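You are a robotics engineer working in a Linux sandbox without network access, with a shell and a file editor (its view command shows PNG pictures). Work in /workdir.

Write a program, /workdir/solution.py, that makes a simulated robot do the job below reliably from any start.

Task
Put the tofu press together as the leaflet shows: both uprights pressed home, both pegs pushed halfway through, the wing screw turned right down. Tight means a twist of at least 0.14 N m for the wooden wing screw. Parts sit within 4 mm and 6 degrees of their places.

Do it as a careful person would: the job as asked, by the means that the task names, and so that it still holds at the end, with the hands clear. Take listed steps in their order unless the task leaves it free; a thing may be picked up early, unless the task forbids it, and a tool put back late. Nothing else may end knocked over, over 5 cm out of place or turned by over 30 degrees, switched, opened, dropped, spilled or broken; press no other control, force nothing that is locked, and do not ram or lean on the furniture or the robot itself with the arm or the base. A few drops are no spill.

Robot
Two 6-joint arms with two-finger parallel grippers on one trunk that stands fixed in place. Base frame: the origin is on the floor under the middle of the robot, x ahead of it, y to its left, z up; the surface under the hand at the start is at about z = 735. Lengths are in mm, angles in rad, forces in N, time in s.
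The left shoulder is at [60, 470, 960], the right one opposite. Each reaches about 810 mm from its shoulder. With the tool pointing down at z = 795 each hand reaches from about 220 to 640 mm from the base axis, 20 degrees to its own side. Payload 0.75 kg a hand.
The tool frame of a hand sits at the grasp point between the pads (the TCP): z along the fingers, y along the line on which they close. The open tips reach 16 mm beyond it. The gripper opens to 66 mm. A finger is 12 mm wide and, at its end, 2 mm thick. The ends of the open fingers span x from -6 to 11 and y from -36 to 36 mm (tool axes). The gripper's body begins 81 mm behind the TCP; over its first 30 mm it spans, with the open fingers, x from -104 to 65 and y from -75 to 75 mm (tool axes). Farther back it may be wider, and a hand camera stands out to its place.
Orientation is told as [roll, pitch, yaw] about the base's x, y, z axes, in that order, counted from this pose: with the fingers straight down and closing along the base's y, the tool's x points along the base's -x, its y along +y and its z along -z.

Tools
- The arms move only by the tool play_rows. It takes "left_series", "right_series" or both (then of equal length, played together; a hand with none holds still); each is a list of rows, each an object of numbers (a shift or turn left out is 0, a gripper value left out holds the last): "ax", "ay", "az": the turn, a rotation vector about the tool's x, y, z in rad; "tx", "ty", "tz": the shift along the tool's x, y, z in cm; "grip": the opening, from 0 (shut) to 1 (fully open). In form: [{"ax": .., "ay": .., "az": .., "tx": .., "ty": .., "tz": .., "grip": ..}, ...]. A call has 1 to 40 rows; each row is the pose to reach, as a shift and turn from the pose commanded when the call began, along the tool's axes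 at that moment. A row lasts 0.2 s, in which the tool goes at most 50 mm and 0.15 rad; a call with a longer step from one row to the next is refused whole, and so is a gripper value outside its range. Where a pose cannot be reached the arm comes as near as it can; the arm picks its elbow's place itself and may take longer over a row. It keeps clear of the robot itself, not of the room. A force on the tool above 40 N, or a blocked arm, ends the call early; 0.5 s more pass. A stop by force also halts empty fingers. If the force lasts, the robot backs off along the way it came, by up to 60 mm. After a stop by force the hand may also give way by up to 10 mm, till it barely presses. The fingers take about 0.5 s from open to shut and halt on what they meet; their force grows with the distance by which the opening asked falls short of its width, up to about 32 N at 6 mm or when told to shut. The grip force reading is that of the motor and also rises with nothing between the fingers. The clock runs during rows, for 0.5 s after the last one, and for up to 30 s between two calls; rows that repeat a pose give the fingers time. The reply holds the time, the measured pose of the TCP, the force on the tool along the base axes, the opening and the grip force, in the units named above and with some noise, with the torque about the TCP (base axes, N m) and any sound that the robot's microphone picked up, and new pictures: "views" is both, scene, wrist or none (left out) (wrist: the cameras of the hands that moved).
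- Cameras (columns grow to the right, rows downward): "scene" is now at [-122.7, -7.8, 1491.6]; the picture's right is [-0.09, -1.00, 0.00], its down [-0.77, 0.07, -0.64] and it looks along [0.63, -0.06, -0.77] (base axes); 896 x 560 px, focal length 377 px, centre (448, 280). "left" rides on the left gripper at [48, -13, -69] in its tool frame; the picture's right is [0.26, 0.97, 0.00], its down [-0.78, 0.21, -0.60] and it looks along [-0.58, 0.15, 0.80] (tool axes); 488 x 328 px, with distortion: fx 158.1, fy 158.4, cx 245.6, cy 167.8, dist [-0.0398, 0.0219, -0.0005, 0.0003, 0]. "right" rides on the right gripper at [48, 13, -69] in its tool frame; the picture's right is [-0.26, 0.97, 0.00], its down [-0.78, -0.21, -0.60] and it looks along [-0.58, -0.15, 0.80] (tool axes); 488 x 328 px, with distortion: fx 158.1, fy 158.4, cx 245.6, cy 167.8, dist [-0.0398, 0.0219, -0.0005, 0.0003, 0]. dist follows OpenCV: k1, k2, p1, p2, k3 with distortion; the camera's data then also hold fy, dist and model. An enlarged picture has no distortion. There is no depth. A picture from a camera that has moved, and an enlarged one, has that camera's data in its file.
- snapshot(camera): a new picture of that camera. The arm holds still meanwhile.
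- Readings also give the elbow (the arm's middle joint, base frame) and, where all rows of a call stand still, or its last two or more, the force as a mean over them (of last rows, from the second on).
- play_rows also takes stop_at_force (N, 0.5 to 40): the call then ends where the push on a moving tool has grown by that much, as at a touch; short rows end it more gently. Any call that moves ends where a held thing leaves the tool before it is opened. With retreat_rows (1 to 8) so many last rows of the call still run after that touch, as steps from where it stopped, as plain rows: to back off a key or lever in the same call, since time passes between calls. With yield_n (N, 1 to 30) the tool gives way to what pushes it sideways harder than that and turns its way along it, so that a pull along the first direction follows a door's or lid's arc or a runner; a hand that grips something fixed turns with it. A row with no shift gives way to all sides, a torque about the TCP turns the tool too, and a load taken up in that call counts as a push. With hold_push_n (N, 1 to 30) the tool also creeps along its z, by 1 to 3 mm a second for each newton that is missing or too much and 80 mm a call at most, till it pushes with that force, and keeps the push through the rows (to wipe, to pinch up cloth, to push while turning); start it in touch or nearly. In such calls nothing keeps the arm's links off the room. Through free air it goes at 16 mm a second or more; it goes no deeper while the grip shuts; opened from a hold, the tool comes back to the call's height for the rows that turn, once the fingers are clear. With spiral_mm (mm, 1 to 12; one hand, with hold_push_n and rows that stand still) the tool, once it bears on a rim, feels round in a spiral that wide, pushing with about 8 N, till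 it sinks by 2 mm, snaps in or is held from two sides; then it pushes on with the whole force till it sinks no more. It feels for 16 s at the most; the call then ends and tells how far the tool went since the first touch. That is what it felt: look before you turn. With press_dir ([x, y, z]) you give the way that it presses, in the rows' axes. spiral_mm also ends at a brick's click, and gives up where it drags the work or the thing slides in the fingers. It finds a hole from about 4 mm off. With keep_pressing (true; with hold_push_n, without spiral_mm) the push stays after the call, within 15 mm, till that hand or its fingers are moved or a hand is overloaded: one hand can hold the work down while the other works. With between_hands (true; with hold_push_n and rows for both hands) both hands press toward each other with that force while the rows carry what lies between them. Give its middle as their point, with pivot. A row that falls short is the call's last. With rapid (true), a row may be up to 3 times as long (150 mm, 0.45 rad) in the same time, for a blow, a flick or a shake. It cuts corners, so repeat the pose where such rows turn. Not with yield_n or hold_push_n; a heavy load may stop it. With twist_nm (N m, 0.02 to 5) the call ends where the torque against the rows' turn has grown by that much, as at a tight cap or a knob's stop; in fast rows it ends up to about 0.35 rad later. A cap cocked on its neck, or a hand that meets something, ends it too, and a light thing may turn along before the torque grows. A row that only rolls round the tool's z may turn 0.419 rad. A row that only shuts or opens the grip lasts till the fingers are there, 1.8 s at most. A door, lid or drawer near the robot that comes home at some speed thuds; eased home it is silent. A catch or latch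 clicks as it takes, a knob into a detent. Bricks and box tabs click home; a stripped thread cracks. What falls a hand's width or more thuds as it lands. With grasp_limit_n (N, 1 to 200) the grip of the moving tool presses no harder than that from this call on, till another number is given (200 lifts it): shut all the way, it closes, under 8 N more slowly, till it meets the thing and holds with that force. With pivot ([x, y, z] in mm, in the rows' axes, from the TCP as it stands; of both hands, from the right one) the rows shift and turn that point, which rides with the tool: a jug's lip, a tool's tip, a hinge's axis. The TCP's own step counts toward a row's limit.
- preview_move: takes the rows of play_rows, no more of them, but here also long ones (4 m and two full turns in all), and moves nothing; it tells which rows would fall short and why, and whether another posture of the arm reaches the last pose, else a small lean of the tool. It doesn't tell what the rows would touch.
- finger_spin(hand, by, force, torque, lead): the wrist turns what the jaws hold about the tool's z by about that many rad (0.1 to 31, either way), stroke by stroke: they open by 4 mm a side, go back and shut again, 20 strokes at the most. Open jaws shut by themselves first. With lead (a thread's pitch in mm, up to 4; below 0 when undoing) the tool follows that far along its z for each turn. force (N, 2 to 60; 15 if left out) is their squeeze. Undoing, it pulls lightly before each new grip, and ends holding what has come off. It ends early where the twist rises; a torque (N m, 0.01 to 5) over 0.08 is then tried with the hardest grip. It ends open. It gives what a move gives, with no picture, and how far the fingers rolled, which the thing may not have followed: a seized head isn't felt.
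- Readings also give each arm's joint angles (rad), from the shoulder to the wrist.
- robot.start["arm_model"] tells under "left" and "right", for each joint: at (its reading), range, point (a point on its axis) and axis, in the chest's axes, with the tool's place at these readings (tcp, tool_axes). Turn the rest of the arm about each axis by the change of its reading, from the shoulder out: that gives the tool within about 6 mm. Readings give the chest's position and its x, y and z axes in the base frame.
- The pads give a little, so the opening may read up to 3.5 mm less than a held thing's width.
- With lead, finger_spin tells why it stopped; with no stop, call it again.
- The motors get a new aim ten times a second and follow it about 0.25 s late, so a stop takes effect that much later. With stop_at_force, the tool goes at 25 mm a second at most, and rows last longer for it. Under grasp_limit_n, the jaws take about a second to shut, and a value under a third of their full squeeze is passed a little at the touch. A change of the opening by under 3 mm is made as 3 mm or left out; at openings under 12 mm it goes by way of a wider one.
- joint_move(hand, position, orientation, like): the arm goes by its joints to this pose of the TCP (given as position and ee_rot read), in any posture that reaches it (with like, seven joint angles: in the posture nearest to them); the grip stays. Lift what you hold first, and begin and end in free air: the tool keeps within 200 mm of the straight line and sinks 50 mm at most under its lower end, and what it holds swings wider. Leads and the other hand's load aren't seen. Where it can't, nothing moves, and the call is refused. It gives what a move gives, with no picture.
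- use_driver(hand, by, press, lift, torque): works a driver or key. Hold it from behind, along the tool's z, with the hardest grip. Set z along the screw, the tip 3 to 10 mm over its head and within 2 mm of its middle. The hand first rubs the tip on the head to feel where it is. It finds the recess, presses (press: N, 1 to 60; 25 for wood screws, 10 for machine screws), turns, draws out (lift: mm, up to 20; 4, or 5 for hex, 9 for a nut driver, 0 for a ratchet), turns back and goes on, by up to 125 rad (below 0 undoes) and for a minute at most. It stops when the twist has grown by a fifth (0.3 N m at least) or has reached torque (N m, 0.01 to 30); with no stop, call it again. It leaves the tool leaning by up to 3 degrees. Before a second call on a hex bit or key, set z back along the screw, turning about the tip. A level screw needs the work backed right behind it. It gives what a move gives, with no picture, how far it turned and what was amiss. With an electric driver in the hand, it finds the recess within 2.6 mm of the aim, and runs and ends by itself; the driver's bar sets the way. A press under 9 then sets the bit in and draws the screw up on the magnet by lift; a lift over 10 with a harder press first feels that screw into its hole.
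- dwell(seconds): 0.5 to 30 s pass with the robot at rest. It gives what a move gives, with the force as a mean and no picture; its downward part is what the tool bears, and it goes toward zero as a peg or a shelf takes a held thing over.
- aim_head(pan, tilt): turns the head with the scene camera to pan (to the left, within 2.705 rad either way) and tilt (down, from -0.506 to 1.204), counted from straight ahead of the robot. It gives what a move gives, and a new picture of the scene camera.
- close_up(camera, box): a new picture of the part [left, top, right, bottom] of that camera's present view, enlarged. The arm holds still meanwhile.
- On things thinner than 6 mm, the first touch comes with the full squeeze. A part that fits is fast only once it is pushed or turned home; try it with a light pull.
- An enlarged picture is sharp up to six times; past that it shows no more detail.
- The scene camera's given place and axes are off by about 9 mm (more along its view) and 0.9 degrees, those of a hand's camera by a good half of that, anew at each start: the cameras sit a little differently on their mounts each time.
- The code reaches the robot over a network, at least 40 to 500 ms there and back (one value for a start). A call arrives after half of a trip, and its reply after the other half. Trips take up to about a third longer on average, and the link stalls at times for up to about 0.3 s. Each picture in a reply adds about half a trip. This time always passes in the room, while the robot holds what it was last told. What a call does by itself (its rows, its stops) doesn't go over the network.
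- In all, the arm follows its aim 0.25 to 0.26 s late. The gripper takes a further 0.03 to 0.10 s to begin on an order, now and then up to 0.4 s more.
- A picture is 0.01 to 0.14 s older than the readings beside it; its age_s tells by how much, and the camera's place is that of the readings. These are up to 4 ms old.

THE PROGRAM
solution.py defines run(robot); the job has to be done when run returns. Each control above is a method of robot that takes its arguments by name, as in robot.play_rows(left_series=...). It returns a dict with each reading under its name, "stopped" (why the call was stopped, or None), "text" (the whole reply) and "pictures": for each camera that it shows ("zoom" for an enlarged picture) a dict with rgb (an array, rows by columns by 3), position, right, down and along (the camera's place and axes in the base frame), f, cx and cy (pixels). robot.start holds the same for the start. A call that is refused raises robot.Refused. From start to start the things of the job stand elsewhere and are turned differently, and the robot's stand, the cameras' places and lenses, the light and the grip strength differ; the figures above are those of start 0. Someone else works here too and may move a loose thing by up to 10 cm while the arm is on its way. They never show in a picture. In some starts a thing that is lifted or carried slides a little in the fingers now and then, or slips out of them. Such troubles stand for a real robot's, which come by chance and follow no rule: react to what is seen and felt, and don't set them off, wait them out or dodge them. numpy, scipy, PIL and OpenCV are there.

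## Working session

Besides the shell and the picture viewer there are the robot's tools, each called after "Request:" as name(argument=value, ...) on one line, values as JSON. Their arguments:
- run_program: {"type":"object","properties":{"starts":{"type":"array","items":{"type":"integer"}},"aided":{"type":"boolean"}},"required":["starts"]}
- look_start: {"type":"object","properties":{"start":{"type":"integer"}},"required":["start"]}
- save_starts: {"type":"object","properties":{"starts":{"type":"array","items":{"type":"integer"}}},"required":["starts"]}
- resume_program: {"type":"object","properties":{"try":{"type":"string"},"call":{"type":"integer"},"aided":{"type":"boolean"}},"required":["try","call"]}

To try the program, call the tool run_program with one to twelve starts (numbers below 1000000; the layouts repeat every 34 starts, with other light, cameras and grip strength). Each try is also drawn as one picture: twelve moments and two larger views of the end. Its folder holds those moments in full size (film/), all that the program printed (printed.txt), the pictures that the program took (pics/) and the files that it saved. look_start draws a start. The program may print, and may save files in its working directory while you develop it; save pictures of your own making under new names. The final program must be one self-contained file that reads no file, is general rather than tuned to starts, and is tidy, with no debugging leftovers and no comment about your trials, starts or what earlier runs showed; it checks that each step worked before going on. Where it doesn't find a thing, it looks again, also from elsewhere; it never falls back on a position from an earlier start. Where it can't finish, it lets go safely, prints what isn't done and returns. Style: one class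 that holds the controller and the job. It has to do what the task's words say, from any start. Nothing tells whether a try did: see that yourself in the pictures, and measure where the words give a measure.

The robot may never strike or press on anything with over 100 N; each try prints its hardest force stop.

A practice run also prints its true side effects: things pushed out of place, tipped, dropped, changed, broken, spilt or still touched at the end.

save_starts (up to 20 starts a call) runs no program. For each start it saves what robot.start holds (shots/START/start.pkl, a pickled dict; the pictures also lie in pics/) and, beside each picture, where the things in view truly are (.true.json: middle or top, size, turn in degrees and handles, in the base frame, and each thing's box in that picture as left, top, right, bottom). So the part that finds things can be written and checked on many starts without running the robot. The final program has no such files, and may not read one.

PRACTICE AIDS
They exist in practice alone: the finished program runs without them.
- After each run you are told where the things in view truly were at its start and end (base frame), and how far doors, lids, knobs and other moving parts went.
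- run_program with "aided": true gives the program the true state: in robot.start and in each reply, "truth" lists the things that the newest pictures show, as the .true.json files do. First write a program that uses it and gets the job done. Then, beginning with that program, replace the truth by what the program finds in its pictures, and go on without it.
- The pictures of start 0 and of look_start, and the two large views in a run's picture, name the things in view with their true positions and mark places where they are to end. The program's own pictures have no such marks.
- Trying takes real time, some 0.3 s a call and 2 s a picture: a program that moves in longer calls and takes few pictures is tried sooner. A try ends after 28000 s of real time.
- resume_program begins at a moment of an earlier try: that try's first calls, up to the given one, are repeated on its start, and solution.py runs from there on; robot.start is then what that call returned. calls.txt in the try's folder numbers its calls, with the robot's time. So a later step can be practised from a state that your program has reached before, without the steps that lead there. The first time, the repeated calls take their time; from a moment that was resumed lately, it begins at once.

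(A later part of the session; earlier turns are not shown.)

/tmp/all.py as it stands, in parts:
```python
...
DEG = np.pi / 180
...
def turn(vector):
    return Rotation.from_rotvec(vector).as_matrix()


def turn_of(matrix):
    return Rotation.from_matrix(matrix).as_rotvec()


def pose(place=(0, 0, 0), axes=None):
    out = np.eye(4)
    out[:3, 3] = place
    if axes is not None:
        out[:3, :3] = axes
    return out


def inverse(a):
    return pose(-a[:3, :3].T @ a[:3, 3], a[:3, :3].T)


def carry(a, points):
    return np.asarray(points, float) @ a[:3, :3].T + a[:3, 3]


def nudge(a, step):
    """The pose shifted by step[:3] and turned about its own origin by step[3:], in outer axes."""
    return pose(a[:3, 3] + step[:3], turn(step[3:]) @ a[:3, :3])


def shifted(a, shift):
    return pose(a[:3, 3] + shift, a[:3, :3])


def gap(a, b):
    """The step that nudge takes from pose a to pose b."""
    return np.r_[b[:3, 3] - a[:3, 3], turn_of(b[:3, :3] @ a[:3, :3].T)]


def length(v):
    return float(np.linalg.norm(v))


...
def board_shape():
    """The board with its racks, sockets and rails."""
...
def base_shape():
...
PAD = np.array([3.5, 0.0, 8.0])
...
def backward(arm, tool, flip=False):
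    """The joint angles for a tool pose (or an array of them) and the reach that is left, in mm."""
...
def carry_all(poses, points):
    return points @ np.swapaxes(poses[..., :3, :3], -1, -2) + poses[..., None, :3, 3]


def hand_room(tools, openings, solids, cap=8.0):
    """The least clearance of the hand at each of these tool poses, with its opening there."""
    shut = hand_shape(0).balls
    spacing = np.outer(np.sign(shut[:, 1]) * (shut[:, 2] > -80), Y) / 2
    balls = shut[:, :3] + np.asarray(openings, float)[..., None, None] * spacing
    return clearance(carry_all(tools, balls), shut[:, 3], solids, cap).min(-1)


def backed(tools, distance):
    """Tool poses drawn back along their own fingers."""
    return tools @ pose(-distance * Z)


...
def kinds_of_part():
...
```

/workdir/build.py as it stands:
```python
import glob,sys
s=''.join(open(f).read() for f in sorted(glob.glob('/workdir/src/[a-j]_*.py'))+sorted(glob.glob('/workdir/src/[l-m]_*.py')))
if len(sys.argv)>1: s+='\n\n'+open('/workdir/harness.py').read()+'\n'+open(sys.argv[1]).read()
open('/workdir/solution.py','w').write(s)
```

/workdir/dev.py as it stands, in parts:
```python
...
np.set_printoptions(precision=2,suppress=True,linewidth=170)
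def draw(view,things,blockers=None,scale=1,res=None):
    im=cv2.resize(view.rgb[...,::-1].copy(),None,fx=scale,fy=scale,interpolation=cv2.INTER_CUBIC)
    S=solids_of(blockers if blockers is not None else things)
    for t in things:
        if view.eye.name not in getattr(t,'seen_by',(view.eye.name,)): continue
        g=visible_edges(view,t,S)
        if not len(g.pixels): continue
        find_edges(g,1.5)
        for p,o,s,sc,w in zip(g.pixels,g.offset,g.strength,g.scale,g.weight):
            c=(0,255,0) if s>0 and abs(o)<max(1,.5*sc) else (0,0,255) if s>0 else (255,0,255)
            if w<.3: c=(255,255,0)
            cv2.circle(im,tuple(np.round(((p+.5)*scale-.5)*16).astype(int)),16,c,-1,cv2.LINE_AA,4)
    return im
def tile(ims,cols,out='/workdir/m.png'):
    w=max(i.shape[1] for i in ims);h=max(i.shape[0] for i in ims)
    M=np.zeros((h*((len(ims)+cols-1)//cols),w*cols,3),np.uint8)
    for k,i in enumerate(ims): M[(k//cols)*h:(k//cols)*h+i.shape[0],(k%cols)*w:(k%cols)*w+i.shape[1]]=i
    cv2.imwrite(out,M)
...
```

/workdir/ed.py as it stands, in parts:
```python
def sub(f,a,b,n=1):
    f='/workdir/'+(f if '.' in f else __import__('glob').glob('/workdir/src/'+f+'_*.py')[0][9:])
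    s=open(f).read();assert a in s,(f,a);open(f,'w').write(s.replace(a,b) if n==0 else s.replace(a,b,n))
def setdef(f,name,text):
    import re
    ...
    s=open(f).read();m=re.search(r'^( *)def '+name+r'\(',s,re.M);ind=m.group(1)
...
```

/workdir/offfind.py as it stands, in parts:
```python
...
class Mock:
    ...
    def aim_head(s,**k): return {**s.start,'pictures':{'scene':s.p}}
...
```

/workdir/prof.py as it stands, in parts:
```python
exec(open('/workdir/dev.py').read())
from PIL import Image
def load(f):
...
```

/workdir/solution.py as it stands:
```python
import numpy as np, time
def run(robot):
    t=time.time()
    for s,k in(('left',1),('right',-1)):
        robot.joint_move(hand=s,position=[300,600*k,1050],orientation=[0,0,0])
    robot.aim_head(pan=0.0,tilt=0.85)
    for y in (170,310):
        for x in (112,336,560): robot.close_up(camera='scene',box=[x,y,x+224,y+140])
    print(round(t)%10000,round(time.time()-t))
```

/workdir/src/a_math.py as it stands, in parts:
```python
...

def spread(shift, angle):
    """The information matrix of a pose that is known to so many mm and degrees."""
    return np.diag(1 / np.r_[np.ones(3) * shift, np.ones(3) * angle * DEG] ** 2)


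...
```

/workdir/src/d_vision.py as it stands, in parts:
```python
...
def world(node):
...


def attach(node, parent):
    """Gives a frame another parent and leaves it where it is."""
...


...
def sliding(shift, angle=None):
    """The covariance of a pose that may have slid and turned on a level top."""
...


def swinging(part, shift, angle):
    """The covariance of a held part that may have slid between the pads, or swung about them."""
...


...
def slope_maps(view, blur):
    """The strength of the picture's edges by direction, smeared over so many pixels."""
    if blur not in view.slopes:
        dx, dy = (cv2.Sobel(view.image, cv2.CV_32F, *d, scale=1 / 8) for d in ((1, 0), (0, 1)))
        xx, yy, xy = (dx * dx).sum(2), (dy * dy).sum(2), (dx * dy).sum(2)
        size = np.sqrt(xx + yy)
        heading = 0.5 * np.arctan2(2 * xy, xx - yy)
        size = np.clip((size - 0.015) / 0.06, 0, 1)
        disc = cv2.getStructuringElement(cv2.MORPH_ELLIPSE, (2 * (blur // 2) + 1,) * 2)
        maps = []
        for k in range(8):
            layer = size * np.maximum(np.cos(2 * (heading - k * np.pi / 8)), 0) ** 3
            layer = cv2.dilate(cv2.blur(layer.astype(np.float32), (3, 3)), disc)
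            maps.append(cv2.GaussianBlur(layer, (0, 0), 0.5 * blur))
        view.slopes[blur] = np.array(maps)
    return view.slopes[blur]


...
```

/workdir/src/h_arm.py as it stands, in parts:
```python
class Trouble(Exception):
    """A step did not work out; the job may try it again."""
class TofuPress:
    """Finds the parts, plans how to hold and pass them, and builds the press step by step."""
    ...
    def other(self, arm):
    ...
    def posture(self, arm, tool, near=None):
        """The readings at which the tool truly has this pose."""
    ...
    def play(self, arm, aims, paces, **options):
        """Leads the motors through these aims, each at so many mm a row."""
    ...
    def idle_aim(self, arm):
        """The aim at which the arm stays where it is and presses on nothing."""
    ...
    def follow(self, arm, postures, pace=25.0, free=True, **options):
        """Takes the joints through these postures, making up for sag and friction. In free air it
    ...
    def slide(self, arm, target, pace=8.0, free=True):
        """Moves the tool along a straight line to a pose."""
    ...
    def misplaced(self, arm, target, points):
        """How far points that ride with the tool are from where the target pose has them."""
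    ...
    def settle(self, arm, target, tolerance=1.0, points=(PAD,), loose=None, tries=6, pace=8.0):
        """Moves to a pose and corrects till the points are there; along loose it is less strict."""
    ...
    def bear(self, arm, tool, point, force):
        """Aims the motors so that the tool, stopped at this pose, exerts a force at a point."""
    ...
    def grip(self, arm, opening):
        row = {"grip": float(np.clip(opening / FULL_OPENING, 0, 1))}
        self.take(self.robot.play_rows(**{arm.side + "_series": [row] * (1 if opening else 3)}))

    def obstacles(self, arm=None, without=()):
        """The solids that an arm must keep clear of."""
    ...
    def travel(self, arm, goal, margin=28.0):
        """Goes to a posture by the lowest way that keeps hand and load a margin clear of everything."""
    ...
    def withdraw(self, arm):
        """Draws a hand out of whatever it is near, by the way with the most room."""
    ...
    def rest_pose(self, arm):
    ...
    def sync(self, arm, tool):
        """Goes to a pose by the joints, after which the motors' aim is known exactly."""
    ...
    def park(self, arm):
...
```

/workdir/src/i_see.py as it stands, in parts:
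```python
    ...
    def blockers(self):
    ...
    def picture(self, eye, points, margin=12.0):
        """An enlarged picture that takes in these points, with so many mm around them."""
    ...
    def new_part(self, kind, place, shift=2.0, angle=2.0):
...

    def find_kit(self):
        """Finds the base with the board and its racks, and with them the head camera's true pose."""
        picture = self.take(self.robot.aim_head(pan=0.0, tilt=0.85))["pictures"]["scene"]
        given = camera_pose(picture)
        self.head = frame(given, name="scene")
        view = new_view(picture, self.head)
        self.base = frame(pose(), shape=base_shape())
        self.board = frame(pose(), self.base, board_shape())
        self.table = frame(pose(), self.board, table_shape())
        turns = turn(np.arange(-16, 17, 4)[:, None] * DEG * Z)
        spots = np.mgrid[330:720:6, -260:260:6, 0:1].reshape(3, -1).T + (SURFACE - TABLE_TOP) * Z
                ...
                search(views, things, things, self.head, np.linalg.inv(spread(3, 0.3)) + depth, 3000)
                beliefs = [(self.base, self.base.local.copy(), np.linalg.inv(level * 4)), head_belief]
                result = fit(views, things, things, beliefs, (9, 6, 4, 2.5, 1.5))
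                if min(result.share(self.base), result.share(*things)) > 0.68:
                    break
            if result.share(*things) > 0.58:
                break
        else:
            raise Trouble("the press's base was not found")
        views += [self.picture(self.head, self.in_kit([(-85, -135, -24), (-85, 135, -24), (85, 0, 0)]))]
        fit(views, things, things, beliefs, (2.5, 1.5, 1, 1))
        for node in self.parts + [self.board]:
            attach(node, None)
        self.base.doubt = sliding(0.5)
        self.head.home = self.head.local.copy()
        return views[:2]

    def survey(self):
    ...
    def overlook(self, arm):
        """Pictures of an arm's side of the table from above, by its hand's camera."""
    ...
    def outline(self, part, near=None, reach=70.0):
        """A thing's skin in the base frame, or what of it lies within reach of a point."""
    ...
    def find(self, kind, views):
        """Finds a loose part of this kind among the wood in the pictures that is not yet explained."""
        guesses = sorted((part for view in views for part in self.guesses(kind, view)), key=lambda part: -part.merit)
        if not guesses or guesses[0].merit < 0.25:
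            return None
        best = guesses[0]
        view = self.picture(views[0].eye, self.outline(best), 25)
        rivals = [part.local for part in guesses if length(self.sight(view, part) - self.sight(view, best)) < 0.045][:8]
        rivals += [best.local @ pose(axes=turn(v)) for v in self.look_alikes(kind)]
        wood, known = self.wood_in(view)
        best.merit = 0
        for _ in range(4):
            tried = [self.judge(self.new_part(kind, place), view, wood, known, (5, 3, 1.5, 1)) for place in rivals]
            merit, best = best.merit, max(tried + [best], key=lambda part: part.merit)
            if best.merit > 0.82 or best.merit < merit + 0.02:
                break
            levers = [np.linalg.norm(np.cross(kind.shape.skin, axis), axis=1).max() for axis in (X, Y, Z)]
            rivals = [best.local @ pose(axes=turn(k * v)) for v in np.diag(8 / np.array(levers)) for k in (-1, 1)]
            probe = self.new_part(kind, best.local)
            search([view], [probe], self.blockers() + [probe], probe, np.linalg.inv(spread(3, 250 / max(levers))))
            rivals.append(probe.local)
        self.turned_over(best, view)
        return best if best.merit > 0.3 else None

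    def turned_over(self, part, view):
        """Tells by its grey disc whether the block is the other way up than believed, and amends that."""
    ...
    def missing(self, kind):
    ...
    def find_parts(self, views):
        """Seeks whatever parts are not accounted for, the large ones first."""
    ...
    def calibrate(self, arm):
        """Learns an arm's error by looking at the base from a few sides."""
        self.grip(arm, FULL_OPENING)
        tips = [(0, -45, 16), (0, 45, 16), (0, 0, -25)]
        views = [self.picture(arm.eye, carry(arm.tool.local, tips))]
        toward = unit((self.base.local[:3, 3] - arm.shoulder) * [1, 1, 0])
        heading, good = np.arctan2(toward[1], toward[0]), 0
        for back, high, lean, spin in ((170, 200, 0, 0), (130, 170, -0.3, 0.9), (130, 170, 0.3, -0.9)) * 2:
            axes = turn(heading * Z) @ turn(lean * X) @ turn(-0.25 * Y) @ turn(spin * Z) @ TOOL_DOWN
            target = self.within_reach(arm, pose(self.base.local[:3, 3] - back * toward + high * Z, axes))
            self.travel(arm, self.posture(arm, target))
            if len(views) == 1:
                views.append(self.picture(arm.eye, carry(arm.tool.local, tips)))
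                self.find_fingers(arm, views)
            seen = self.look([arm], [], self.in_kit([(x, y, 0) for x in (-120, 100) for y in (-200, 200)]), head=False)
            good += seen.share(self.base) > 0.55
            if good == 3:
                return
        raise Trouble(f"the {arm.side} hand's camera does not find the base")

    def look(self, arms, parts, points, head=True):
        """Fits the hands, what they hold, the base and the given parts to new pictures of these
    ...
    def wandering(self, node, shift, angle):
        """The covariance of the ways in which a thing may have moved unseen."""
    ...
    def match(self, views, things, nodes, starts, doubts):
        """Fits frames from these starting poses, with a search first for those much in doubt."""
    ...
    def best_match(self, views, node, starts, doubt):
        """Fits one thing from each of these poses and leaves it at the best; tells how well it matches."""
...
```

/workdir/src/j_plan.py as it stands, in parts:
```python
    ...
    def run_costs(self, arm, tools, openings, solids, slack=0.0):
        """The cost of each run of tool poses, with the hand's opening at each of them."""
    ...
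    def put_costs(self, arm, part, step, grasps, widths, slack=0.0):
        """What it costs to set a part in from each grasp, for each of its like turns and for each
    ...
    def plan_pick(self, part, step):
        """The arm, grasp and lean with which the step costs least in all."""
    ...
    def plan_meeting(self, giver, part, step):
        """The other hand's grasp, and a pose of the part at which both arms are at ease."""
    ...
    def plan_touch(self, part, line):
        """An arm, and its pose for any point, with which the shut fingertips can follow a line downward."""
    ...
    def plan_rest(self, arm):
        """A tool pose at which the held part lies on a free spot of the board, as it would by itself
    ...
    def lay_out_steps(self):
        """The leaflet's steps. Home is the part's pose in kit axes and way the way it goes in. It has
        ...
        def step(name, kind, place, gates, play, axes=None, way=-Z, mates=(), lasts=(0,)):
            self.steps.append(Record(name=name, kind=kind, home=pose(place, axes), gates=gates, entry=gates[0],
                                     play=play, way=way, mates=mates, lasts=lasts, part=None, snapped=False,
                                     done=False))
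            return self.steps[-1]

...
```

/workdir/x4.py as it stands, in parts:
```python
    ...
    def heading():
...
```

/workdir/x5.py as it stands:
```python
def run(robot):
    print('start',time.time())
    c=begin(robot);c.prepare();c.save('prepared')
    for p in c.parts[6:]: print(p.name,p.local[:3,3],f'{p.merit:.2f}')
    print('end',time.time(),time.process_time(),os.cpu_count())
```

```bash
cd /workdir; cat > src/l_job.py <<'EOF'

    # ------------------------------------------------------------ taking and passing

    def close_on(self, arm, part, index, lean=np.eye(4), giver=None, again=False):
        """Brings the hand to a grasp by sight and shuts it; again tells that it has just let go there."""
        kind, arms = part.kind, [arm] + [giver] * bool(giver)
        grasp = kind.grasps[index] @ lean
        opening = kind.openings[index] + 30 * length(turn_of(lean[:3, :3]))
        if abs(opening - arm.opening) > 3:
            self.grip(arm, opening)
        self.travel(arm, self.posture(arm, backed(world(part) @ grasp, 32 if again else 45)), 6.0 if again else 28.0)
        for back, leeway in ((0, 9),) if again else ((22, 14), (0, 5)):
            pad = carry(world(part) @ grasp, PAD)
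            seen = self.look(arms, [part] * (not giver), self.outline(part, pad, 100))
            if seen.share(part) < 0.45 or length(carry(world(part) @ grasp, PAD) - pad) > leeway:
                raise Trouble(f"the {kind.name} is not where it was")
            self.settle(arm, backed(world(part) @ grasp, back), 2.0 if back else 1.0 + 0.3 * again,
                        tries=2 if back else 4, pace=10.0)
        lying = inverse(arm.tool.local) @ world(part)
        self.grip(arm, 0)
        if abs(arm.opening - kind.widths[index] + 1.5) > 4.5:
            self.grip(arm, opening)
            raise Trouble(f"the fingers missed the {kind.name}")
        meant = pose(-PAD) @ inverse(kind.grasps[index])
        off = gap(np.eye(4), pose(-PAD) @ lying @ inverse(meant)) * [1, 0, 1, 0, 1, 0]
        part.width, arm.held = kind.widths[index], part
        if part.step and kind is self.kinds.screw:
            return
        part.local, part.parent = pose(PAD) @ nudge(np.eye(4), off) @ meant, arm.tool
        part.doubt = swinging(part, 1.2, 2.5)

    def let_go(self, arm, back=45.0):
        """Opens the fingers as far as there is room, and draws them back."""
        part, arm.held = arm.held, None
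        if part.parent is arm.tool:
            attach(part, self.base if part.step else None)
            part.doubt = np.linalg.inv(spread(1.5, 1.5))
        way = np.array([backed(arm.tool.local, d) for d in (0, 12, 25)])
        openings = np.minimum(arm.opening + 1 + np.array([RELEASE, 10, 14, 20]), FULL_OPENING)
        solids = self.obstacles(arm, [part])
        rooms = np.array([hand_room(way, opening, solids, 3.0).min() for opening in openings])
        self.play(arm, [self.idle_aim(arm)] * 3, 20, opening=openings[np.argmax(rooms + 0.02 * openings)])
        line = [self.posture(arm, backed(way[0], d), arm.q) for d in (6, 12, 22, back)]
        self.follow(arm, line, (4.0, 4.0, 8.0, 12.0))

    def on_base(self, part):
        return (np.abs(carry(inverse(self.base.local), world(part)[:3, 3])[:2]) < (100, 150)).all()

    def pick(self, part, plan, step):
        arm, lift = plan.arm, max(32.0, (step.entry + 10) * self.on_base(part))
        self.failures.append(world(part) @ part.kind.grasps[plan.index] @ plan.lean)
        self.close_on(arm, part, plan.index, plan.lean)
        self.slide(arm, shifted(arm.tool.local, lift * Z))
        if self.look([arm], [], self.outline(part)).share(part) < 0.4:
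            raise Trouble(f"the {part.name} does not sit in the fingers as it should")
        self.failures.pop()

    def pass_on(self, giver, part, step):
        taker, meeting = self.other(giver), self.plan_meeting(giver, part, step)
        self.travel(giver, self.posture(giver, meeting.place @ inverse(part.local)))
        self.close_on(taker, part, meeting.index, giver=giver)
        self.let_go(giver)
        self.park(giver)
        return taker

    def fetch(self, step):
        """Gets a part for this step into a hand that can set it in. One that lies on the base goes first."""
        arm = next((arm for arm in self.arms if arm.held), None)
        if arm is None:
            options = [(self.plan_pick(part, step), part) for part in self.parts
                       if part.kind is step.kind and not part.step]
            options = [(plan.cost - 50 * self.on_base(part), plan, part) for plan, part in options]
            cost, plan, part = min(options, key=lambda option: option[0], default=(np.inf, None, None))
            if not np.isfinite(cost):
                raise Trouble(f"no {step.kind.name} is in sight that could be taken")
            arm = plan.arm
            self.park(self.other(arm))
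            self.pick(part, plan, step)
            if not plan.direct:
                arm = self.pass_on(arm, part, step)
        for _ in range(2):
            if np.isfinite(self.plan_put(arm, step).cost):
                return arm
            arm = self.pass_on(arm, arm.held, step)
        return arm

    def lay_aside(self, arm):
        """Lays the held part on the board and lets go of it."""
        tool = self.plan_rest(arm)
        self.travel(arm, self.posture(arm, shifted(tool, 40 * Z)))
        self.slide(arm, tool, 5.0, free=False)
        self.let_go(arm)
        self.park(arm)

    # ------------------------------------------------------------ setting in

    def plan_put(self, arm, step):
        part = arm.held
        costs = self.put_costs(arm, part, step, inverse(part.local)[None], np.array([part.width]), 1.5)[0]
        twin, last = np.unravel_index(costs.argmin(), costs.shape)
        return Record(cost=costs.min(), twin=part.kind.twins[twin], last=step.lasts[last])

    def way_in(self, step):
        return self.base.local[:3, :3] @ step.way

    def misfit(self, part, step):
        """How far a part is short of home in the middle and where it lags most, how far to the side
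        of its way, and by what angle askew."""
        here, way, goal = world(part), self.way_in(step), self.goal(step)
        off = min((gap(here, goal @ twin) for twin in part.kind.twins), key=lambda s: length(s[3:]))
        if len(part.kind.twins) > 2:
            off[3:] -= here[:3, 2] * (here[:3, 2] @ off[3:])
        lags = np.cross(off[3:], self.leading(part, step) @ here[:3, :3].T) @ way
        return Record(out=off[:3] @ way, lag=off[:3] @ way + lags.max(), askew=length(off[3:]),
                      aside=length(off[:3] - way * (off[:3] @ way)))

    def leading(self, part, step):
        """The points of a part that go in first."""
        ahead = part.shape.skin @ (step.home[:3, :3].T @ step.way)
        return part.shape.skin[ahead > ahead.max() - 2]

    def tool_for(self, part, step, out, aside=np.zeros(3)):
        """The tool pose at which a held part is so many mm short of home."""
        return shifted(self.goal(step, out), aside) @ inverse(step.home) @ part.home @ inverse(part.local)

    def look_at(self, arms, part, step):
        """Looks at a part together with its place and its mates."""
        points = np.vstack([self.outline(part), carry(self.goal(step), part.shape.skin)])
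        seen = self.look(arms, [part] + [mate.part for mate, _ in step.mates], points)
        if seen.share(part) < 0.4:
            raise Trouble(f"the {part.name} is not where it should be")
        if seen.seen(self.base) > 20 and seen.share(self.base) < 0.35:
            raise Trouble("the base is not where it was")
        if self.turned_over(part, seen.views[-1]):
            raise Trouble("the block is upside down")

    def line_up(self, arm, part, step, out, aside=np.zeros(3), tries=7):
        """Holds a part over its place, with its leading end well aligned."""
        points = carry(part.local, self.leading(part, step))
        self.settle(arm, self.tool_for(part, step, out, aside), step.play, points, self.way_in(step), tries, 6.0)

    def feed(self, arm, part, step, last, aside):
        """Leads a part on by short, light steps till it is there or goes no farther."""
        stalls, out, beyond = 0, self.misfit(part, step).out, 0.4 if step.kind is self.kinds.peg else 2.5
        while out > last + 0.6 and stalls < (4 if out > last + 1.8 else 1):
            ahead = max([gate for gate in step.gates if gate - 3 < out] + [last])
            stride = np.clip(out - ahead - 2, 3.5, 11.0) + 0.8 * stalls
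            self.slide(arm, self.tool_for(part, step, max(out - stride, last - beyond), aside), 4.0, free=False)
            before, out = out, self.misfit(part, step).out
            stalls = stalls + 1 if before - out < 0.6 else 0
        part.doubt = part.doubt + swinging(part, 0.8, 1.2)
        self.base.doubt = self.base.doubt + sliding(0.8)
        for mate, _ in step.mates:
            mate.part.doubt = mate.part.doubt + np.linalg.inv(spread(0.3, 0.5))

    def put(self, arm, step):
        """Sets the held part in, as far as it goes without force, and looks after each gate. Where it
        has caught, it is lifted a little and tried again slightly to one side."""
        part, plan = arm.held, self.plan_put(arm, step)
        if not np.isfinite(plan.cost):
            raise Trouble(f"the {part.name} cannot be set in as it is held")
        part.home = step.home @ plan.twin
        self.travel(arm, self.posture(arm, self.tool_for(part, step, step.entry + 22)))
        part.doubt = part.doubt + swinging(part, 1.0, 1.5)
        for out, tries in ((7, 2), (3, 7)):
            expected = self.tool_for(part, step, step.entry + out)
            self.look_at([arm], part, step)
            change = gap(expected, self.tool_for(part, step, step.entry + out))
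            if length(change[:3]) + 60 * length(change[3:]) > 16:
                raise Trouble(f"the {part.name} or its place has shifted")
            self.line_up(arm, part, step, step.entry + out, tries=tries)
        way, misses, aside = self.way_in(step), 0, np.zeros(3)
        stages = [gate - 7 for gate in step.gates if gate - 7 > plan.last + 4] + [plan.last]
        while stages:
            self.feed(arm, part, step, stages[0], aside)
            self.look_at([arm], part, step)
            lag = self.misfit(part, step).lag
            gate = min([gate for gate in step.gates if gate > lag - 8], default=step.entry)
            if lag < stages[0] + 3.2 or lag < step.gates[-1] - 8:
                stages.pop(0)
                continue
            misses += 1
            if misses > 8:
                raise Trouble(f"the {part.name} does not go in")
            aside = 0.55 * np.sqrt(misses - 1) * turn(2.4 * misses * way) @ np.cross(way, Y)
            self.slide(arm, shifted(arm.tool.local, -(gate + 4 - self.misfit(part, step).out) * way), 5.0)
            self.line_up(arm, part, step, gate + 3, aside)
        part.step, step.part = step, part

    def press(self, arm, step, point, most):
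        """Pushes down on an upright, harder and harder till it snaps home or the fingers slide."""
        start = arm.tool.local.copy()
        for force in range(8, most + 1, 3):
            if self.snapped() or start[2, 3] - arm.tool.local[2, 3] > 6:
                break
            self.bear(arm, shifted(start, -1.0 * Z), point, -force * Z)
        self.base.doubt = self.base.doubt + sliding(1.0)

    def snapped(self):
        return any("snap" in line for line in self.sounds)

    def tamp(self, step):
        """Presses on a part's top with the shut fingertips, toward the end that stands higher."""
        part, lag = step.part, max(self.misfit(step.part, step).lag, 0)
        heights = part.shape.skin @ step.home[2, :3]
        top = part.shape.skin[heights > heights.max() - 0.5]
        middle = (top.min(0) + top.max(0)) / 2
        spot = middle + 0.5 * (top[np.argmax(top @ world(part)[2, :3])] - middle) * (np.ptp(top, axis=0) > 60)
        arm, tool_at = self.plan_touch(part, carry(world(part), spot) + np.outer((25, 0, -lag), Z))
        self.park(self.other(arm))
        self.grip(arm, 0)
        self.travel(arm, self.posture(arm, tool_at(carry(world(part), spot) + 25 * Z)))
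        self.look_at([arm], part, step)
        point = carry(world(part), spot)
        self.settle(arm, tool_at(point + 4 * Z), 1.0, tries=3)
        for depth in np.arange(1, lag + 6, 3):
            self.slide(arm, tool_at(point - depth * Z), 3.0, free=False)
            if length(arm.tool.local[:3, 3] - tool_at(point - depth * Z)[:3, 3]) > 4:
                break
        if step.kind is self.kinds.upright:
            self.press(arm, step, point, 32)
        self.slide(arm, tool_at(point + 30 * Z))
        part.doubt = part.doubt + np.linalg.inv(spread(np.array([0.5, 0.5, 1 + lag / 2]), 2.0))
        return arm

    def push_through(self, step):
        """Takes a peg anew by a free end and leads it on till it stands out equally on both sides."""
        part, kind = step.part, step.kind
        at = world(part) @ kind.grasps
        there = pose(self.misfit(part, step).out * self.way_in(step)) @ at
        tools = np.stack([at, backed(at, 18), backed(at, 40), there, backed(there, 30)], 1)
        solids = self.obstacles(without=[part])
        costs = np.array([self.run_costs(arm, tools, kind.openings[:, None], solids) for arm in self.arms])
        if not np.isfinite(costs.min()):
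            raise Trouble(f"the {step.name} is out of reach")
        side, index = np.unravel_index(costs.argmin(), costs.shape)
        arm = self.arms[side]
        self.park(self.other(arm))
        self.close_on(arm, part, index)
        target = shifted(arm.tool.local, self.goal(step)[:3, 3] - world(part)[:3, 3])
        self.settle(arm, target, 1.0, tries=3, pace=4.0)
        self.let_go(arm)
        return arm

    # ------------------------------------------------------------ the wing screw

    PITCH = 5.0

    def wound(self, step, angle):
        """The screw's pose once it has been turned in by a further angle."""
        out = self.misfit(step.part, step).out - self.PITCH * angle / (2 * np.pi)
        return pose(self.goal(step, out)[:3, 3], turn((heading(world(step.part)) - angle) * Z))

    def rethread(self, step, angle, doubt):
        """Takes the screw to have turned by an angle, give or take so many degrees."""
        part = step.part
        part.local, part.parent = inverse(self.base.local) @ self.wound(step, angle), self.base
        rise = np.hypot(np.sqrt(part.doubt[2, 2]), 0.3 * abs(angle))
        part.doubt = np.linalg.inv(spread(np.array([0.3, 0.3, rise]), np.array([0.3, 0.3, doubt])))

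    def plan_stroke(self, step, arm, wings):
        """Which of these grasps turns the screw farthest with ease, and how far."""
        kind, angles = step.kind, np.linspace(0, np.pi, 19)
        tools = np.array([self.wound(step, angle) for angle in angles]) @ kind.grasps[wings, None]
        runs = np.stack([tools[:, 1:], tools[:, :-1], backed(tools[:, 1:], 30), backed(tools[:, :-1], 40)], 2)
        costs = self.run_costs(arm, runs, kind.openings[wings, None, None], self.obstacles(without=[step.part]))
        distances = np.abs(backward(arm, tools[:, :1])[0] - arm.q).max(-1)
        merits = 4 * angles[1:] - np.maximum.accumulate(costs, 1) - 0.6 * distances
        index, k = np.unravel_index(merits.argmax(), merits.shape)
        return Record(arm=arm, index=wings[index], angle=angles[k + 1], merit=merits.max())

    def take_wing(self, step):
        """Takes the screw by its wing where a long stroke can follow."""
        part, kind = step.part, step.kind
        pads = carry_all(kind.grasps, PAD[None])[:, 0]
        wings = np.nonzero((pads[:, 2] > 20) & (np.abs(pads[:, 1]) < 1) & (kind.grasps[:, 2, 2] < -0.1))[0]
        plans = [self.plan_stroke(step, arm, wings) for arm in self.arms]
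        near = {arm.side: length(arm.tool.local[:3, 3] - world(part)[:3, 3]) < 120 for arm in self.arms}
        plan = max(plans, key=lambda plan: plan.merit + 3 * near[plan.arm.side])
        if not np.isfinite(plan.merit):
            raise Trouble("the wing screw is out of reach")
        self.park(self.other(plan.arm))
        self.close_on(plan.arm, part, plan.index, again=near[plan.arm.side])
        self.rethread(step, 0, 2)
        return plan

    def stroke(self, arm, step, angle):
        """Turns the screw with the hand that holds its wing; tells whether the twist ended that."""
        start, postures = arm.tool.local.copy(), [arm.q]
        grasp = inverse(self.wound(step, 0)) @ start
        for share in np.linspace(0, angle, int(angle / 0.11) + 2)[1:]:
            postures.append(self.posture(arm, self.wound(step, share) @ grasp, postures[-1]))
        try:
            self.follow(arm, postures[1:], 44.0, free=False, twist_nm=0.35)
        except Trouble as trouble:
            if "torque" not in str(trouble):
                raise
            return True
        finally:
            self.rethread(step, -gap(start, arm.tool.local)[5], 4)
            self.base.doubt = self.base.doubt + sliding(1.0, 1.5)
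        return False

    def tighten(self, arm, step, room):
        """Turns on by small steps, and tells whether the screw has come tight. It has once the twist
        begins to turn the whole press or to pry the fingers apart; both take well over 0.14 N m."""
        opening, facing = arm.opening, heading(self.base.local)
        for _ in range(int(room / (9 * DEG))):
            self.stroke(arm, step, 9 * DEG)
            self.look([arm], [], np.vstack([self.outline(step.part), self.outline(self.base)]))
            if facing - heading(self.base.local) > 1.5 * DEG or arm.opening - opening > 3.0:
                return True
        return False

    def wind_down(self, step):
        """Turns the screw in, stroke by stroke, till it is tight."""
        for _ in range(36):
            self.rethread(step, 0, 5)
            plan = self.take_wing(step)
            free = np.clip((self.misfit(step.part, step).out - 0.8) / self.PITCH * 2 * np.pi, 0, plan.angle)
            halted = free > 0.1 and self.stroke(plan.arm, step, free)
            tight = not halted and self.tighten(plan.arm, step, plan.angle - free)
            self.let_go(plan.arm, 32.0)
            if tight:
                self.rethread(step, 0, 8)
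                self.look_at([plan.arm], step.part, step)
                if self.misfit(step.part, step).out > 2.5:
                    raise Trouble("the wing screw binds before it is down")
                return
        raise Trouble("the wing screw does not come tight")
EOF
cat > src/m_run.py <<'EOF'

    # ------------------------------------------------------------ after trouble

    def forget(self, part):
        if part.step:
            part.step.part = None
        self.parts = [other for other in self.parts if other is not part]

    def back_out(self, arm, step):
        """Draws a held part out of its place, or away from whatever else it is near."""
        misfit = self.misfit(arm.held, step)
        if misfit.aside < 15 and misfit.out < step.entry + 15:
            self.slide(arm, shifted(arm.tool.local, (misfit.out - step.entry - 20) * self.way_in(step)), 5.0)
        else:
            self.withdraw(arm)

    def sits_well(self, arm):
        """Finds how a part now sits in the fingers, which it may have swung in; tells whether it could."""
        part = arm.held
        views = [self.picture(eye, self.outline(part), 30) for eye in (arm.eye, self.head)]
        swings = [pose(PAD, turn(angle * DEG * Y)) @ pose(-PAD) @ part.local for angle in (0, -25, 25, -55, 55)]
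        return self.best_match(views, part, swings, swinging(part, 6, 10)) > 0.5 and arm.opening > part.width - 6

    def review_base(self, views):
        start = self.base.local.copy()
        for shift in (2, 15, 35, 60):
            starts = [start, self.base.local.copy()]
            if self.best_match(views, self.base, starts, sliding(shift, min(0.5 * shift, 12))) > 0.62:
                return
        self.base.local = start
        raise Trouble("the base is not in sight")

    def review_place(self, step):
        """Looks whether a step's part is in its place, whatever was believed."""
        part = step.part or self.new_part(step.kind, step.home)
        if not step.part:
            part.parent, part.home = self.base, step.home
            self.parts.append(part)
        out = self.misfit(part, step).out if step.part else step.lasts[0]
        yaws = range(0, 180, 30) if step.kind is self.kinds.screw else [0]
        starts = [part.local] + [inverse(self.base.local) @ self.goal(step, out) @ pose(axes=turn(yaw * DEG * Z))
                                 for yaw in yaws]
        views = [self.picture(self.head, self.outline(part), 25)]
        if self.best_match(views, part, starts, self.wandering(part, 5, 10)) > (0.45 if step.part else 0.65):
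            part.step, step.part = step, part
            part.home = min(step.home @ part.kind.twins, key=lambda home: length(gap(home, part.local)[3:]))
        else:
            self.forget(part)

    def review(self, views, step):
        """Checks the loose parts against these pictures, and seeks those that are gone."""
        for part in [part for part in self.parts if part.parent is None]:
            start, doubt = part.local.copy(), part.doubt + self.wandering(part, 1.5, 2)
            result = self.match(views, [part], [part], [start], [doubt])
            part.local, part.doubt = start, doubt
            if result.seen(part) > 8 and result.share(part) < 0.5:
                self.forget(part)
        if not any(arm.held for arm in self.arms) and (step.part or self.missing(step.kind)):
            self.review_place(step)
        self.find_parts(views)

    def recover(self, step, thorough):
        """Frees the hands and looks at everything anew. When thorough, or where the step's part is
        not found, that is also done from above with the hands' cameras."""
        for arm in sorted(self.arms, key=lambda arm: bool(arm.held)):
            if arm.held and arm.held.step:
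                self.let_go(arm)
            elif arm.held and arm.opening < 2.5:
                self.forget(arm.held)
                arm.held = None
            if arm.held:
                self.back_out(arm, step)
                if thorough or not self.sits_well(arm):
                    self.lay_aside(arm)
            else:
                self.withdraw(arm)
                self.park(arm)
        views = self.survey()
        self.review_base(views)
        self.review(views, step)
        for arm in self.arms:
            if not any(hand.held for hand in self.arms) and (thorough or self.missing(step.kind)):
                self.review(self.overlook(arm), step)
                self.park(arm)

    # ------------------------------------------------------------ the job

    def prepare(self):
        """Finds the kit and its parts, and learns how far off the arms' readings are."""
        self.lay_out_steps()
        for arm in self.arms:
            self.sync(arm, self.rest_pose(arm))
        self.find_parts(self.find_kit())
        for arm in self.arms:
            self.calibrate(arm)
            self.park(arm)

    def complete(self, step):
        """Does what is left to do of a step, and checks that its part is home."""
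        kind, kinds, arms = step.kind, self.kinds, []
        if not step.part:
            self.sounds, arms = [], [self.fetch(step)]
            self.put(arms[0], step)
            if kind is kinds.upright:
                self.press(arms[0], step, world(step.part)[:3, 3], 23)
            self.let_go(arms[0])
        part = step.part
        for mends in range(4):
            self.look_at(arms, part, step)
            misfit = self.misfit(part, step)
            if misfit.aside > 4.5 or misfit.askew > 15 * DEG or misfit.lag > step.entry - 1.5:
                break
            if kind is kinds.screw:
                return self.wind_down(step)
            near = abs(misfit.out if kind is kinds.peg else misfit.lag) < 2.0 + 0.4 * mends and misfit.askew < 5 * DEG
            if near and (kind is not kinds.upright or self.snapped() or mends > 1):
                return
            if mends < 3:
                arms = [self.push_through(step) if kind is kinds.peg else self.tamp(step)]
        attach(part, None)
        part.step = step.part = None
        raise Trouble(f"the {part.name} does not sit in its place")

    def carry_out(self, step):
        self.failures = []
        for attempt in range(10):
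            try:
                if attempt:
                    self.recover(step, attempt % 4 == 0)
                self.complete(step)
                step.done = True
                return
            except (Trouble, self.robot.Refused) as trouble:
                print(f"{step.name}: {trouble}")
        raise Trouble(f"the {step.name} could not be fitted")

    def clear_hands(self):
        """Lets go of whatever is held, safely, and takes the arms out of the way."""
        for arm in sorted(self.arms, key=lambda arm: bool(arm.held)):
            try:
                if arm.held and arm.held.step:
                    self.let_go(arm)
                elif arm.held and arm.opening > 2.5:
                    self.back_out(arm, next(step for step in self.steps if not step.done))
                    self.lay_aside(arm)
                arm.held = None
                self.withdraw(arm)
                self.park(arm)
            except (Trouble, self.robot.Refused) as trouble:
                print(trouble)

    def last_look(self):
        """Checks, with the hands clear, that the parts that can be seen have stayed in their places."""
        parts = [step.part for step in self.steps if step.done]
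        for part in parts:
            part.doubt = part.doubt + self.wandering(part, 1.5, 1.5)
        seen = self.look([], parts, np.vstack([self.outline(part) for part in parts]))
        for part in parts:
            misfit = self.misfit(part, part.step)
            if seen.seen(part) > 8 and (seen.share(part) < 0.3 or np.hypot(misfit.out, misfit.aside) > 4):
                part.step.done = False

    def run(self):
        try:
            self.prepare()
            for step in self.steps:
                self.carry_out(step)
            self.clear_hands()
            self.last_look()
        except (Trouble, self.robot.Refused) as trouble:
            print(trouble)
            if self.base:
                self.clear_hands()
        left = [step.name for step in self.steps if not step.done]
        print("Not done: " + ", ".join(left) if left else "The tofu press is put together.")


def run(robot):
    TofuPress(robot).run()
EOF
cat > /tmp/e2.py <<'EOF'
from ed import *
sub('a','''def spread(''','''def heading(a):
    """How far a pose's x axis is turned about the vertical."""
    return np.arctan2(a[1, 0], a[0, 0])


def spread(''')
sub('i','''        heading, good = np.arctan2(toward[1], toward[0]), 0''','''        facing, good = np.arctan2(toward[1], toward[0]), 0''')
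sub('i','turn(heading * Z) @ turn(lean','turn(facing * Z) @ turn(lean')
sub('d','heading = 0.5','bearing = 0.5')
sub('d','(heading - k','(bearing - k')
sub('h','[row] * (1 if opening else 3)','[row] * 2')
sub('j','''part=None, snapped=False,
                                     done=False))''','''part=None, done=False))''')
EOF
PYTHONPATH=. python3 /tmp/e2.py; python3 build.py; python3 -m pyflakes solution.py 2>&1 | head; python3 -c "import solution"; grep -n heading solution.py; cat offfind.py
```

```text
python3.13: No module named pyflakes
63:def heading(a):
1936:        return pose(self.goal(step, out)[:3, 3], turn((heading(world(step.part)) - angle) * Z))
1991:        opening, facing = arm.opening, heading(self.base.local)
1995:            if facing - heading(self.base.local) > 1.5 * DEG or arm.opening - opening > 3.0:
exec(open('/workdir/prof.py').read().split('if __name__')[0])
exec(open('/workdir/offplan.py').read().split('def setup')[0].split('\n',1)[1])
class Mock:
    def __init__(s,n):
        s.start=pickle.load(open(f'/workdir/shots/{n%34}/start.pkl','rb'));d=glob.glob(f'/workdir/runs/*_start{n}/pics')[0]
        s.p=load(sorted(glob.glob(d+'/*scene.png'))[-1][:-4]);s.start['pictures']['scene']=s.p;s.big=cv2.resize(s.p['rgb'],None,fx=4,fy=4,interpolation=cv2.INTER_CUBIC)
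        for f in sorted(glob.glob(d+'/*zoom.png')):
            z=load(f[:-4]);x,y=round(s.p['cx']*4-z['cx']),round(s.p['cy']*4-z['cy']);s.big[y:y+560,x:x+896]=z['rgb']
    def aim_head(s,**k): return {**s.start,'pictures':{'scene':s.p}}
    def close_up(s,camera,box):
        k=896/(box[2]-box[0]);M=np.array([[4/k,0,box[0]*4+2/k-.5],[0,4/k,box[1]*4+2/k-.5]])
        rgb=cv2.warpAffine(s.big,M,(896,560),flags=cv2.INTER_CUBIC|cv2.WARP_INVERSE_MAP)
        return {'pictures':{'zoom':{**s.p,'rgb':rgb,'f':s.p['f']*k,'cx':(s.p['cx']-box[0])*k,'cy':(s.p['cy']-box[1])*k}}}
def test(n,show=False):
    c=TofuPress(Mock(n));c.take=lambda r:r
    for a in c.arms: a.q=backward(a,c.rest_pose(a))[0];c.pose_arm(a)
    t0=time.time();views=c.find_kit();c.find_parts(views);th=truth(n%34)
    b=[t for t in th if t['name']=='long mould side'];B=np.array([max(t['centre'][0] for t in b)-85,b[0]['centre'][1]-300,771]);o=f'{n} '+str(np.round(c.head.local[:3,:3].T@(c.head.local-camera_pose(c.robot.p))[:3,3]))+f'{fit(views,[c.base]+c.parts[:6],c.blockers(),[],(1.5,)).share(c.base,*c.parts[:6]):.2f}'
    for p in c.parts[6:]:
        ts=[t for t in th if p.name.split()[-1] in t['name']];k=carry(inverse(c.base.local),p.local[:3,3])+B
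        if not ts: o+=f' | {p.name} ?';continue
        t=min(ts,key=lambda t:length(k-t['centre']));d=k-t['centre']
        o+=f" | {p.name[-5:]} {p.merit:.2f} {d[0]:.0f},{d[1]:.0f},{d[2]:.0f} t{np.arccos(p.local[2,2])/DEG:.0f}/{t['tilt']:.0f}"+('!!' if length(d)>4 else '')
    print(o,len(c.parts),f'{time.time()-t0:.0f}s',flush=True)
    if show: tile([draw(c.picture(c.head,c.outline(p),25),[p],c.blockers(),.55) for p in c.parts[6:]],3,f'/tmp/f{n}.png')
    return c
if __name__=='__main__':
    for n in map(int,sys.argv[1:]): test(n,True)
```

```bash
cd /workdir; cat > /tmp/e3.py <<'EOF'
from ed import *
setdef('l','tighten','''
    def turn_wing(self, arm, step, room):
        """Turns the screw by an angle, in small steps near its seat, and tells whether it has come tight.
        It has once the twist turns the whole press or pries the fingers apart: both take over 0.14 N m."""
        opening, facing, halted = arm.opening, heading(self.base.local), False
        while room > 5 * DEG and not halted:
            free = (self.misfit(step.part, step).out - 0.8) / self.PITCH * 2 * np.pi
            angle = min(max(free, 9 * DEG), room)
            halted, room = self.stroke(arm, step, angle), room - angle
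            if halted or free - angle < 1.2:
                self.look([arm], [], np.vstack([self.outline(step.part), self.outline(self.base)]))
                if facing - heading(self.base.local) > 1.5 * DEG or arm.opening - opening > 3.0:
                    return True
        return False
''')
sub('l','''            free = np.clip((self.misfit(step.part, step).out - 0.8) / self.PITCH * 2 * np.pi, 0, plan.angle)
            halted = free > 0.1 and self.stroke(plan.arm, step, free)
            tight = not halted and self.tighten(plan.arm, step, plan.angle - free)
''','''            tight = self.turn_wing(plan.arm, step, plan.angle)
''')
sub('i','''    def find_kit(self):
        """Finds the base with the board and its racks, and with them the head camera's true pose."""
        picture = self.take(self.robot.aim_head(pan=0.0, tilt=0.85))["pictures"]["scene"]''','''    def find_kit(self, pan, tilt):
        """Finds the base with the board and its racks, and with them the head camera's true pose.
        Gives pictures of the table, or None."""
        picture = self.take(self.robot.aim_head(pan=pan, tilt=tilt))["pictures"]["scene"]''')
sub('i','''            raise Trouble("the press's base was not found")''','''            return None''')
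sub('m','''        self.find_parts(self.find_kit())
''','''        views = self.find_kit(0.0, 0.85) or self.find_kit(0.12, 0.75) or self.find_kit(-0.12, 0.95)
        if not views:
            raise Trouble("the press's base was not found")
        self.find_parts(views)
''')
sub('offfind.py','views=c.find_kit()','c.lay_out_steps();views=c.find_kit(0,.85)')
EOF
PYTHONPATH=. python3 /tmp/e3.py
cat > harness.py <<'EOF'
import pickle,os,time,sys,traceback
np.set_printoptions(precision=1,suppress=True,linewidth=200)
_d=open('/workdir/dev.py').read();exec(_d[_d.index('def draw'):])
U=np.array([1,1,1,57.3,57.3,57.3])
class Counted:
    def __init__(s,r,n=0): s.r=r;s.n=n;s.start=r.start;s.Refused=r.Refused;s.t=0
    def __getattr__(s,k):
        f=getattr(s.r,k)
        def g(**a):
            o=f(**a);s.n+=1;s.t=o.get('time_s',s.t);s.last=o
            if o.get('stopped'): print('   STOPPED',s.n,k,o['stopped'])
            return o
        return g
sz=lambda g:f'{length(g[:3]):.1f}/{length(g[3:])/DEG:.1f}'
class Dev(TofuPress):
    def look(s,arms,parts,points,**k):
        nodes=[a.tool for a in arms]+[p for p in parts if not any(a.held is p for a in arms)]+[a.held for a in arms if a.held];b0=s.base.local.copy();before=[n.local.copy() for n in nodes]
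        r=super().look(arms,parts,points,**k)
        th=[s.base,s.board]+[p for p in s.parts if p.step or any(p is n for n in nodes)]
        os.makedirs('looks',exist_ok=True)
        tile([draw(v,th,s.blockers(),560/v.size[1]) for v in r.views],len(r.views),f'looks/{s.robot.n:04d}.jpg')
        print(f'  look {s.robot.n} all {r.share(*th):.2f} base {r.share(s.base):.2f} {sz(gap(b0,s.base.local))}',*[f"| {n.name or 'tool'} {sz(gap(b,n.local))}"+(f' {r.share(n):.2f}' if n.name else '') for n,b in zip(nodes,before)])
        return r
    def follow(s,arm,postures,*a,**k):
        q0=arm.q.copy();b=arm.bias.copy();r=super().follow(arm,postures,*a,**k)
        s.log.append((s.robot.n,arm.side,q0,np.array(postures)[-1],arm.q.copy(),arm.aim.copy(),b,a,k,arm.force));return r
    def take(s,reply):
        r=super().take(reply)
        for l in reply.get('text','').split('\n'):
            if l.startswith('heard'): print('   SOUND',getattr(s.robot,'n',0),l)
        return r
    def slide(s,arm,target,pace=8.0,free=True):
        super().slide(arm,target,pace,free)
        if getattr(s,'cur',None) and arm.held and hasattr(arm.held,'home') and not free:
            m=s.misfit(arm.held,s.cur);s.trace.append(f'{m.out:.1f}/{m.aside:.1f}')
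    def settle(s,arm,target,tolerance=1.0,points=(PAD,),*a,**k):
        n=s.robot.n;ok=super().settle(arm,target,tolerance,points,*a,**k)
        if not ok or s.robot.n-n>2: print(f'  settle {s.robot.n} x{s.robot.n-n} {ok} tol {tolerance} miss {np.linalg.norm(s.misplaced(arm,target,points),axis=1).max():.1f}')
        return ok
    def feed(s,arm,part,step,*a,**k):
        s.cur=step;m=s.misfit(part,step);s.trace=[f'{m.out:.1f}/{m.aside:.1f}']
        try: return super().feed(arm,part,step,*a,**k)
        finally: s.cur=None;print('  feed',s.robot.n,*s.trace,'F',arm.force)
    def plan_pick(s,part,step):
        t=time.time();o=super().plan_pick(part,step);k=part.kind;g=k.grasps[o.index]
        print(f'  plan {part.name} {o.arm.side} cost {o.cost:.1f} direct {o.direct} w{k.widths[o.index]} pad {carry(g,PAD)} tilt {np.arccos(-(world(part)@g)[2,2])/DEG:.0f} ({time.time()-t:.1f}s)');return o
    def plan_meeting(s,giver,part,step):
        t=time.time();o=super().plan_meeting(giver,part,step);k=part.kind;g=k.grasps[o.index]
        print(f'  meet cost {o.cost:.1f} w{k.widths[o.index]} pad {carry(g,PAD)} at {o.place[:3,3]} ({time.time()-t:.1f}s)');return o
    def close_on(s,arm,part,*a,**k):
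        super().close_on(arm,part,*a,**k);print(f"  grasp {s.robot.n} {arm.side} w{part.width} gap {arm.opening} F{s.robot.last[arm.side+'_grasp_force']} tilt {np.arccos(-arm.tool.local[2,2])/DEG:.0f}")
    def let_go(s,arm,*a):
        p=arm.held
        if p.step and p.parent is arm.tool: s.rep(p.step,'held')
        super().let_go(arm,*a)
    def stroke(s,arm,step,angle):
        r=super().stroke(arm,step,angle)
        print(f'  stroke {s.robot.n} {angle/DEG:.0f} halted {r} out {s.misfit(step.part,step).out:.1f} head {heading(world(step.part))/DEG:.0f} base {heading(s.base.local)/DEG:.1f} Tz {arm.torque[2]:.2f} gap {arm.opening}');return r
    def find(s,kind,views):
        p=super().find(kind,views);print('  find',s.robot.n,kind.name,*((p.local[:3,3],p.local[:3,2],f'{p.merit:.2f}') if p else ['NONE']));return p
    def forget(s,p): print('  forget',p.name);super().forget(p)
    def best_match(s,views,node,*a):
        r=super().best_match(views,node,*a);print(f'  best_match {s.robot.n} {node.name or "base"} {r:.2f}');return r
    def tamp(s,step): s.rep(step,'TAMP');return super().tamp(step)
    def push_through(s,step): s.rep(step,'PUSH');return super().push_through(step)
    def lay_aside(s,arm): print('  LAY ASIDE',s.robot.n);return super().lay_aside(arm)
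    def recover(s,step,th):
        s.save('trouble');super().recover(step,th);s.show(f'looks/rec{s.robot.n}',s.survey()) if 0 else None
    def review(s,views,step):
        super().review(views,step);s.show(f'looks/{s.robot.n:04d}',views)
    def prepare(s):
        if not s.steps:
            super().prepare();print('  base',s.base.local[:3,3],*[a.error[:6]/DEG for a in s.arms]);s.save('prepared')
    def carry_out(s,step):
        if step.done: return
        print('##',step.name)
        if getattr(s,'troubled',False):
            s.troubled=False
            try: TofuPress.recover(s,step,False)
            except Trouble as t: print(t)
        super().carry_out(step);s.rep(step,'DONE');s.save()
        if step.name==getattr(s,'until',None): raise SystemExit
    def put(s,arm,step): s.save('fetched');super().put(arm,step)
    def wind_down(s,step): s.save('wind');super().wind_down(step)
    def run(s):
        try: super().run()
        except SystemExit: pass
        finally:
            for st in s.steps:
                if st.part: s.rep(st,'END')
            if s.base: print('base',s.base.local[:3,3],f'{heading(s.base.local)/DEG:.1f} t={s.robot.t} calls {s.robot.n} real={time.time()-T0:.0f}')
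    def rep(s,step,tag=''):
        m=s.misfit(step.part,step);print(f' {tag} {step.name}: out {m.out:.1f} lag {m.lag:.1f} aside {m.aside:.1f} askew {m.askew/DEG:.1f}')
    def save(s,name=''):
        d={k:v for k,v in vars(s).items() if k!='robot'}
        pickle.dump((s.robot.n,d),open(f'ck_{s.robot.n}.pkl','wb'));print(f'== ck {s.robot.n} {name} t={s.robot.t} real={time.time()-T0:.0f}');sys.stdout.flush()
    def show(s,name,views,things=None):
        tile([draw(v,things or [s.base,s.board]+s.parts,s.blockers()) for v in views],2,name+'.jpg')
def begin(robot,ck=None):
    global T0;T0=time.time()
    if ck is None:
        c=Dev(Counted(robot));c.log=[];return c
    n,d=pickle.load(open('/workdir/runs/'+ck,'rb'));c=Dev.__new__(Dev);c.failures=[];vars(c).update(d);c.robot=Counted(robot,n)
    fresh=kinds_of_part();c.until=None
    for k,v in vars(c.kinds).items(): vars(v).update(vars(getattr(fresh,k)))
    for p in c.parts: p.shape=p.kind.shape
    c.base.shape=base_shape();c.board.shape=board_shape()
    old=c.steps;c.steps=[];c.lay_out_steps()
    for a,b in zip(old,c.steps):
        b.part=a.part;b.done=getattr(a,'done',bool(a.part) and a is not old[-1])
        if a.part: a.part.step=b;a.part.home=pose(b.home[:3,3],a.part.home[:3,:3])
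    return c
EOF
cat > xfull.py <<'EOF'
def run(robot):
    begin(robot).run()
EOF
cat > x1.py <<'EOF'
def run(robot):
    c=begin(robot,'020_start18/ck_847.pkl');c.run()
    r=c.robot.aim_head(pan=0,tilt=.85);print([t for t in r['truth'] if 'screw' in str(t)] if 'truth' in r else r.keys())
EOF
python3 build.py x1.py; python3 - <<'EOF'
import ast,builtins,sys
src=open('/workdir/solution.py').read();t=ast.parse(src)
defs={n.name for n in ast.walk(t) if isinstance(n,(ast.FunctionDef,ast.ClassDef))}
attrs={n.attr for n in ast.walk(t) if isinstance(n,ast.Attribute) and isinstance(n.value,ast.Name) and n.value.id=='self' and isinstance(n.ctx,ast.Load)}
st={n.attr for n in ast.walk(t) if isinstance(n,ast.Attribute) and isinstance(n.ctx,ast.Store)}
print(attrs-defs-st)
names={n.id for n in ast.walk(t) if isinstance(n,ast.Name) and isinstance(n.ctx,ast.Load)}
stored={n.id for n in ast.walk(t) if isinstance(n,ast.Name) and isinstance(n.ctx,ast.Store)}|{a.arg for a in ast.walk(t) if isinstance(a,ast.arg)}
print(names-stored-defs-set(dir(builtins)))
used={n.attr for n in ast.walk(t) if isinstance(n,ast.Attribute)}|names
print('unused',defs-used)
EOF
timeout 500 python3 offfind.py 37 41
```

```text
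{'HANDOVER_COST', 'PITCH', 'STIFFNESS', 'LOCAL_DOUBT'}
{'time', 'np', 'Record', 'Rotation', 'lru_cache', 'pickle', 'draw', 'tile', 'sys', 'os', 'cv2', 'trouble'}
unused {'__getattr__', '__init__'}
37 [ 0.  0. -7.]0.79 | beam 0.73 0,-0,-0 t0/0 | plate 0.90 0,-0,-0 t0/0 | right 0.91 -0,1,-0 t90/90 | right 0.91 -0,0,-1 t78/78 | block 0.92 1,-0,-1 t90/90 | screw 0.73 -2,1,1 t104/103 12 36s
41 [-1.  3.  3.]0.82 | beam 0.71 -0,-0,0 t0/0 | plate 0.92 -0,-0,0 t0/0 | right 0.91 0,1,-0 t80/80 | right 0.92 -0,0,0 t90/90 | block 0.94 0,-1,-1 t90/90 | screw 0.77 -2,0,1 t104/103 12 34s
```

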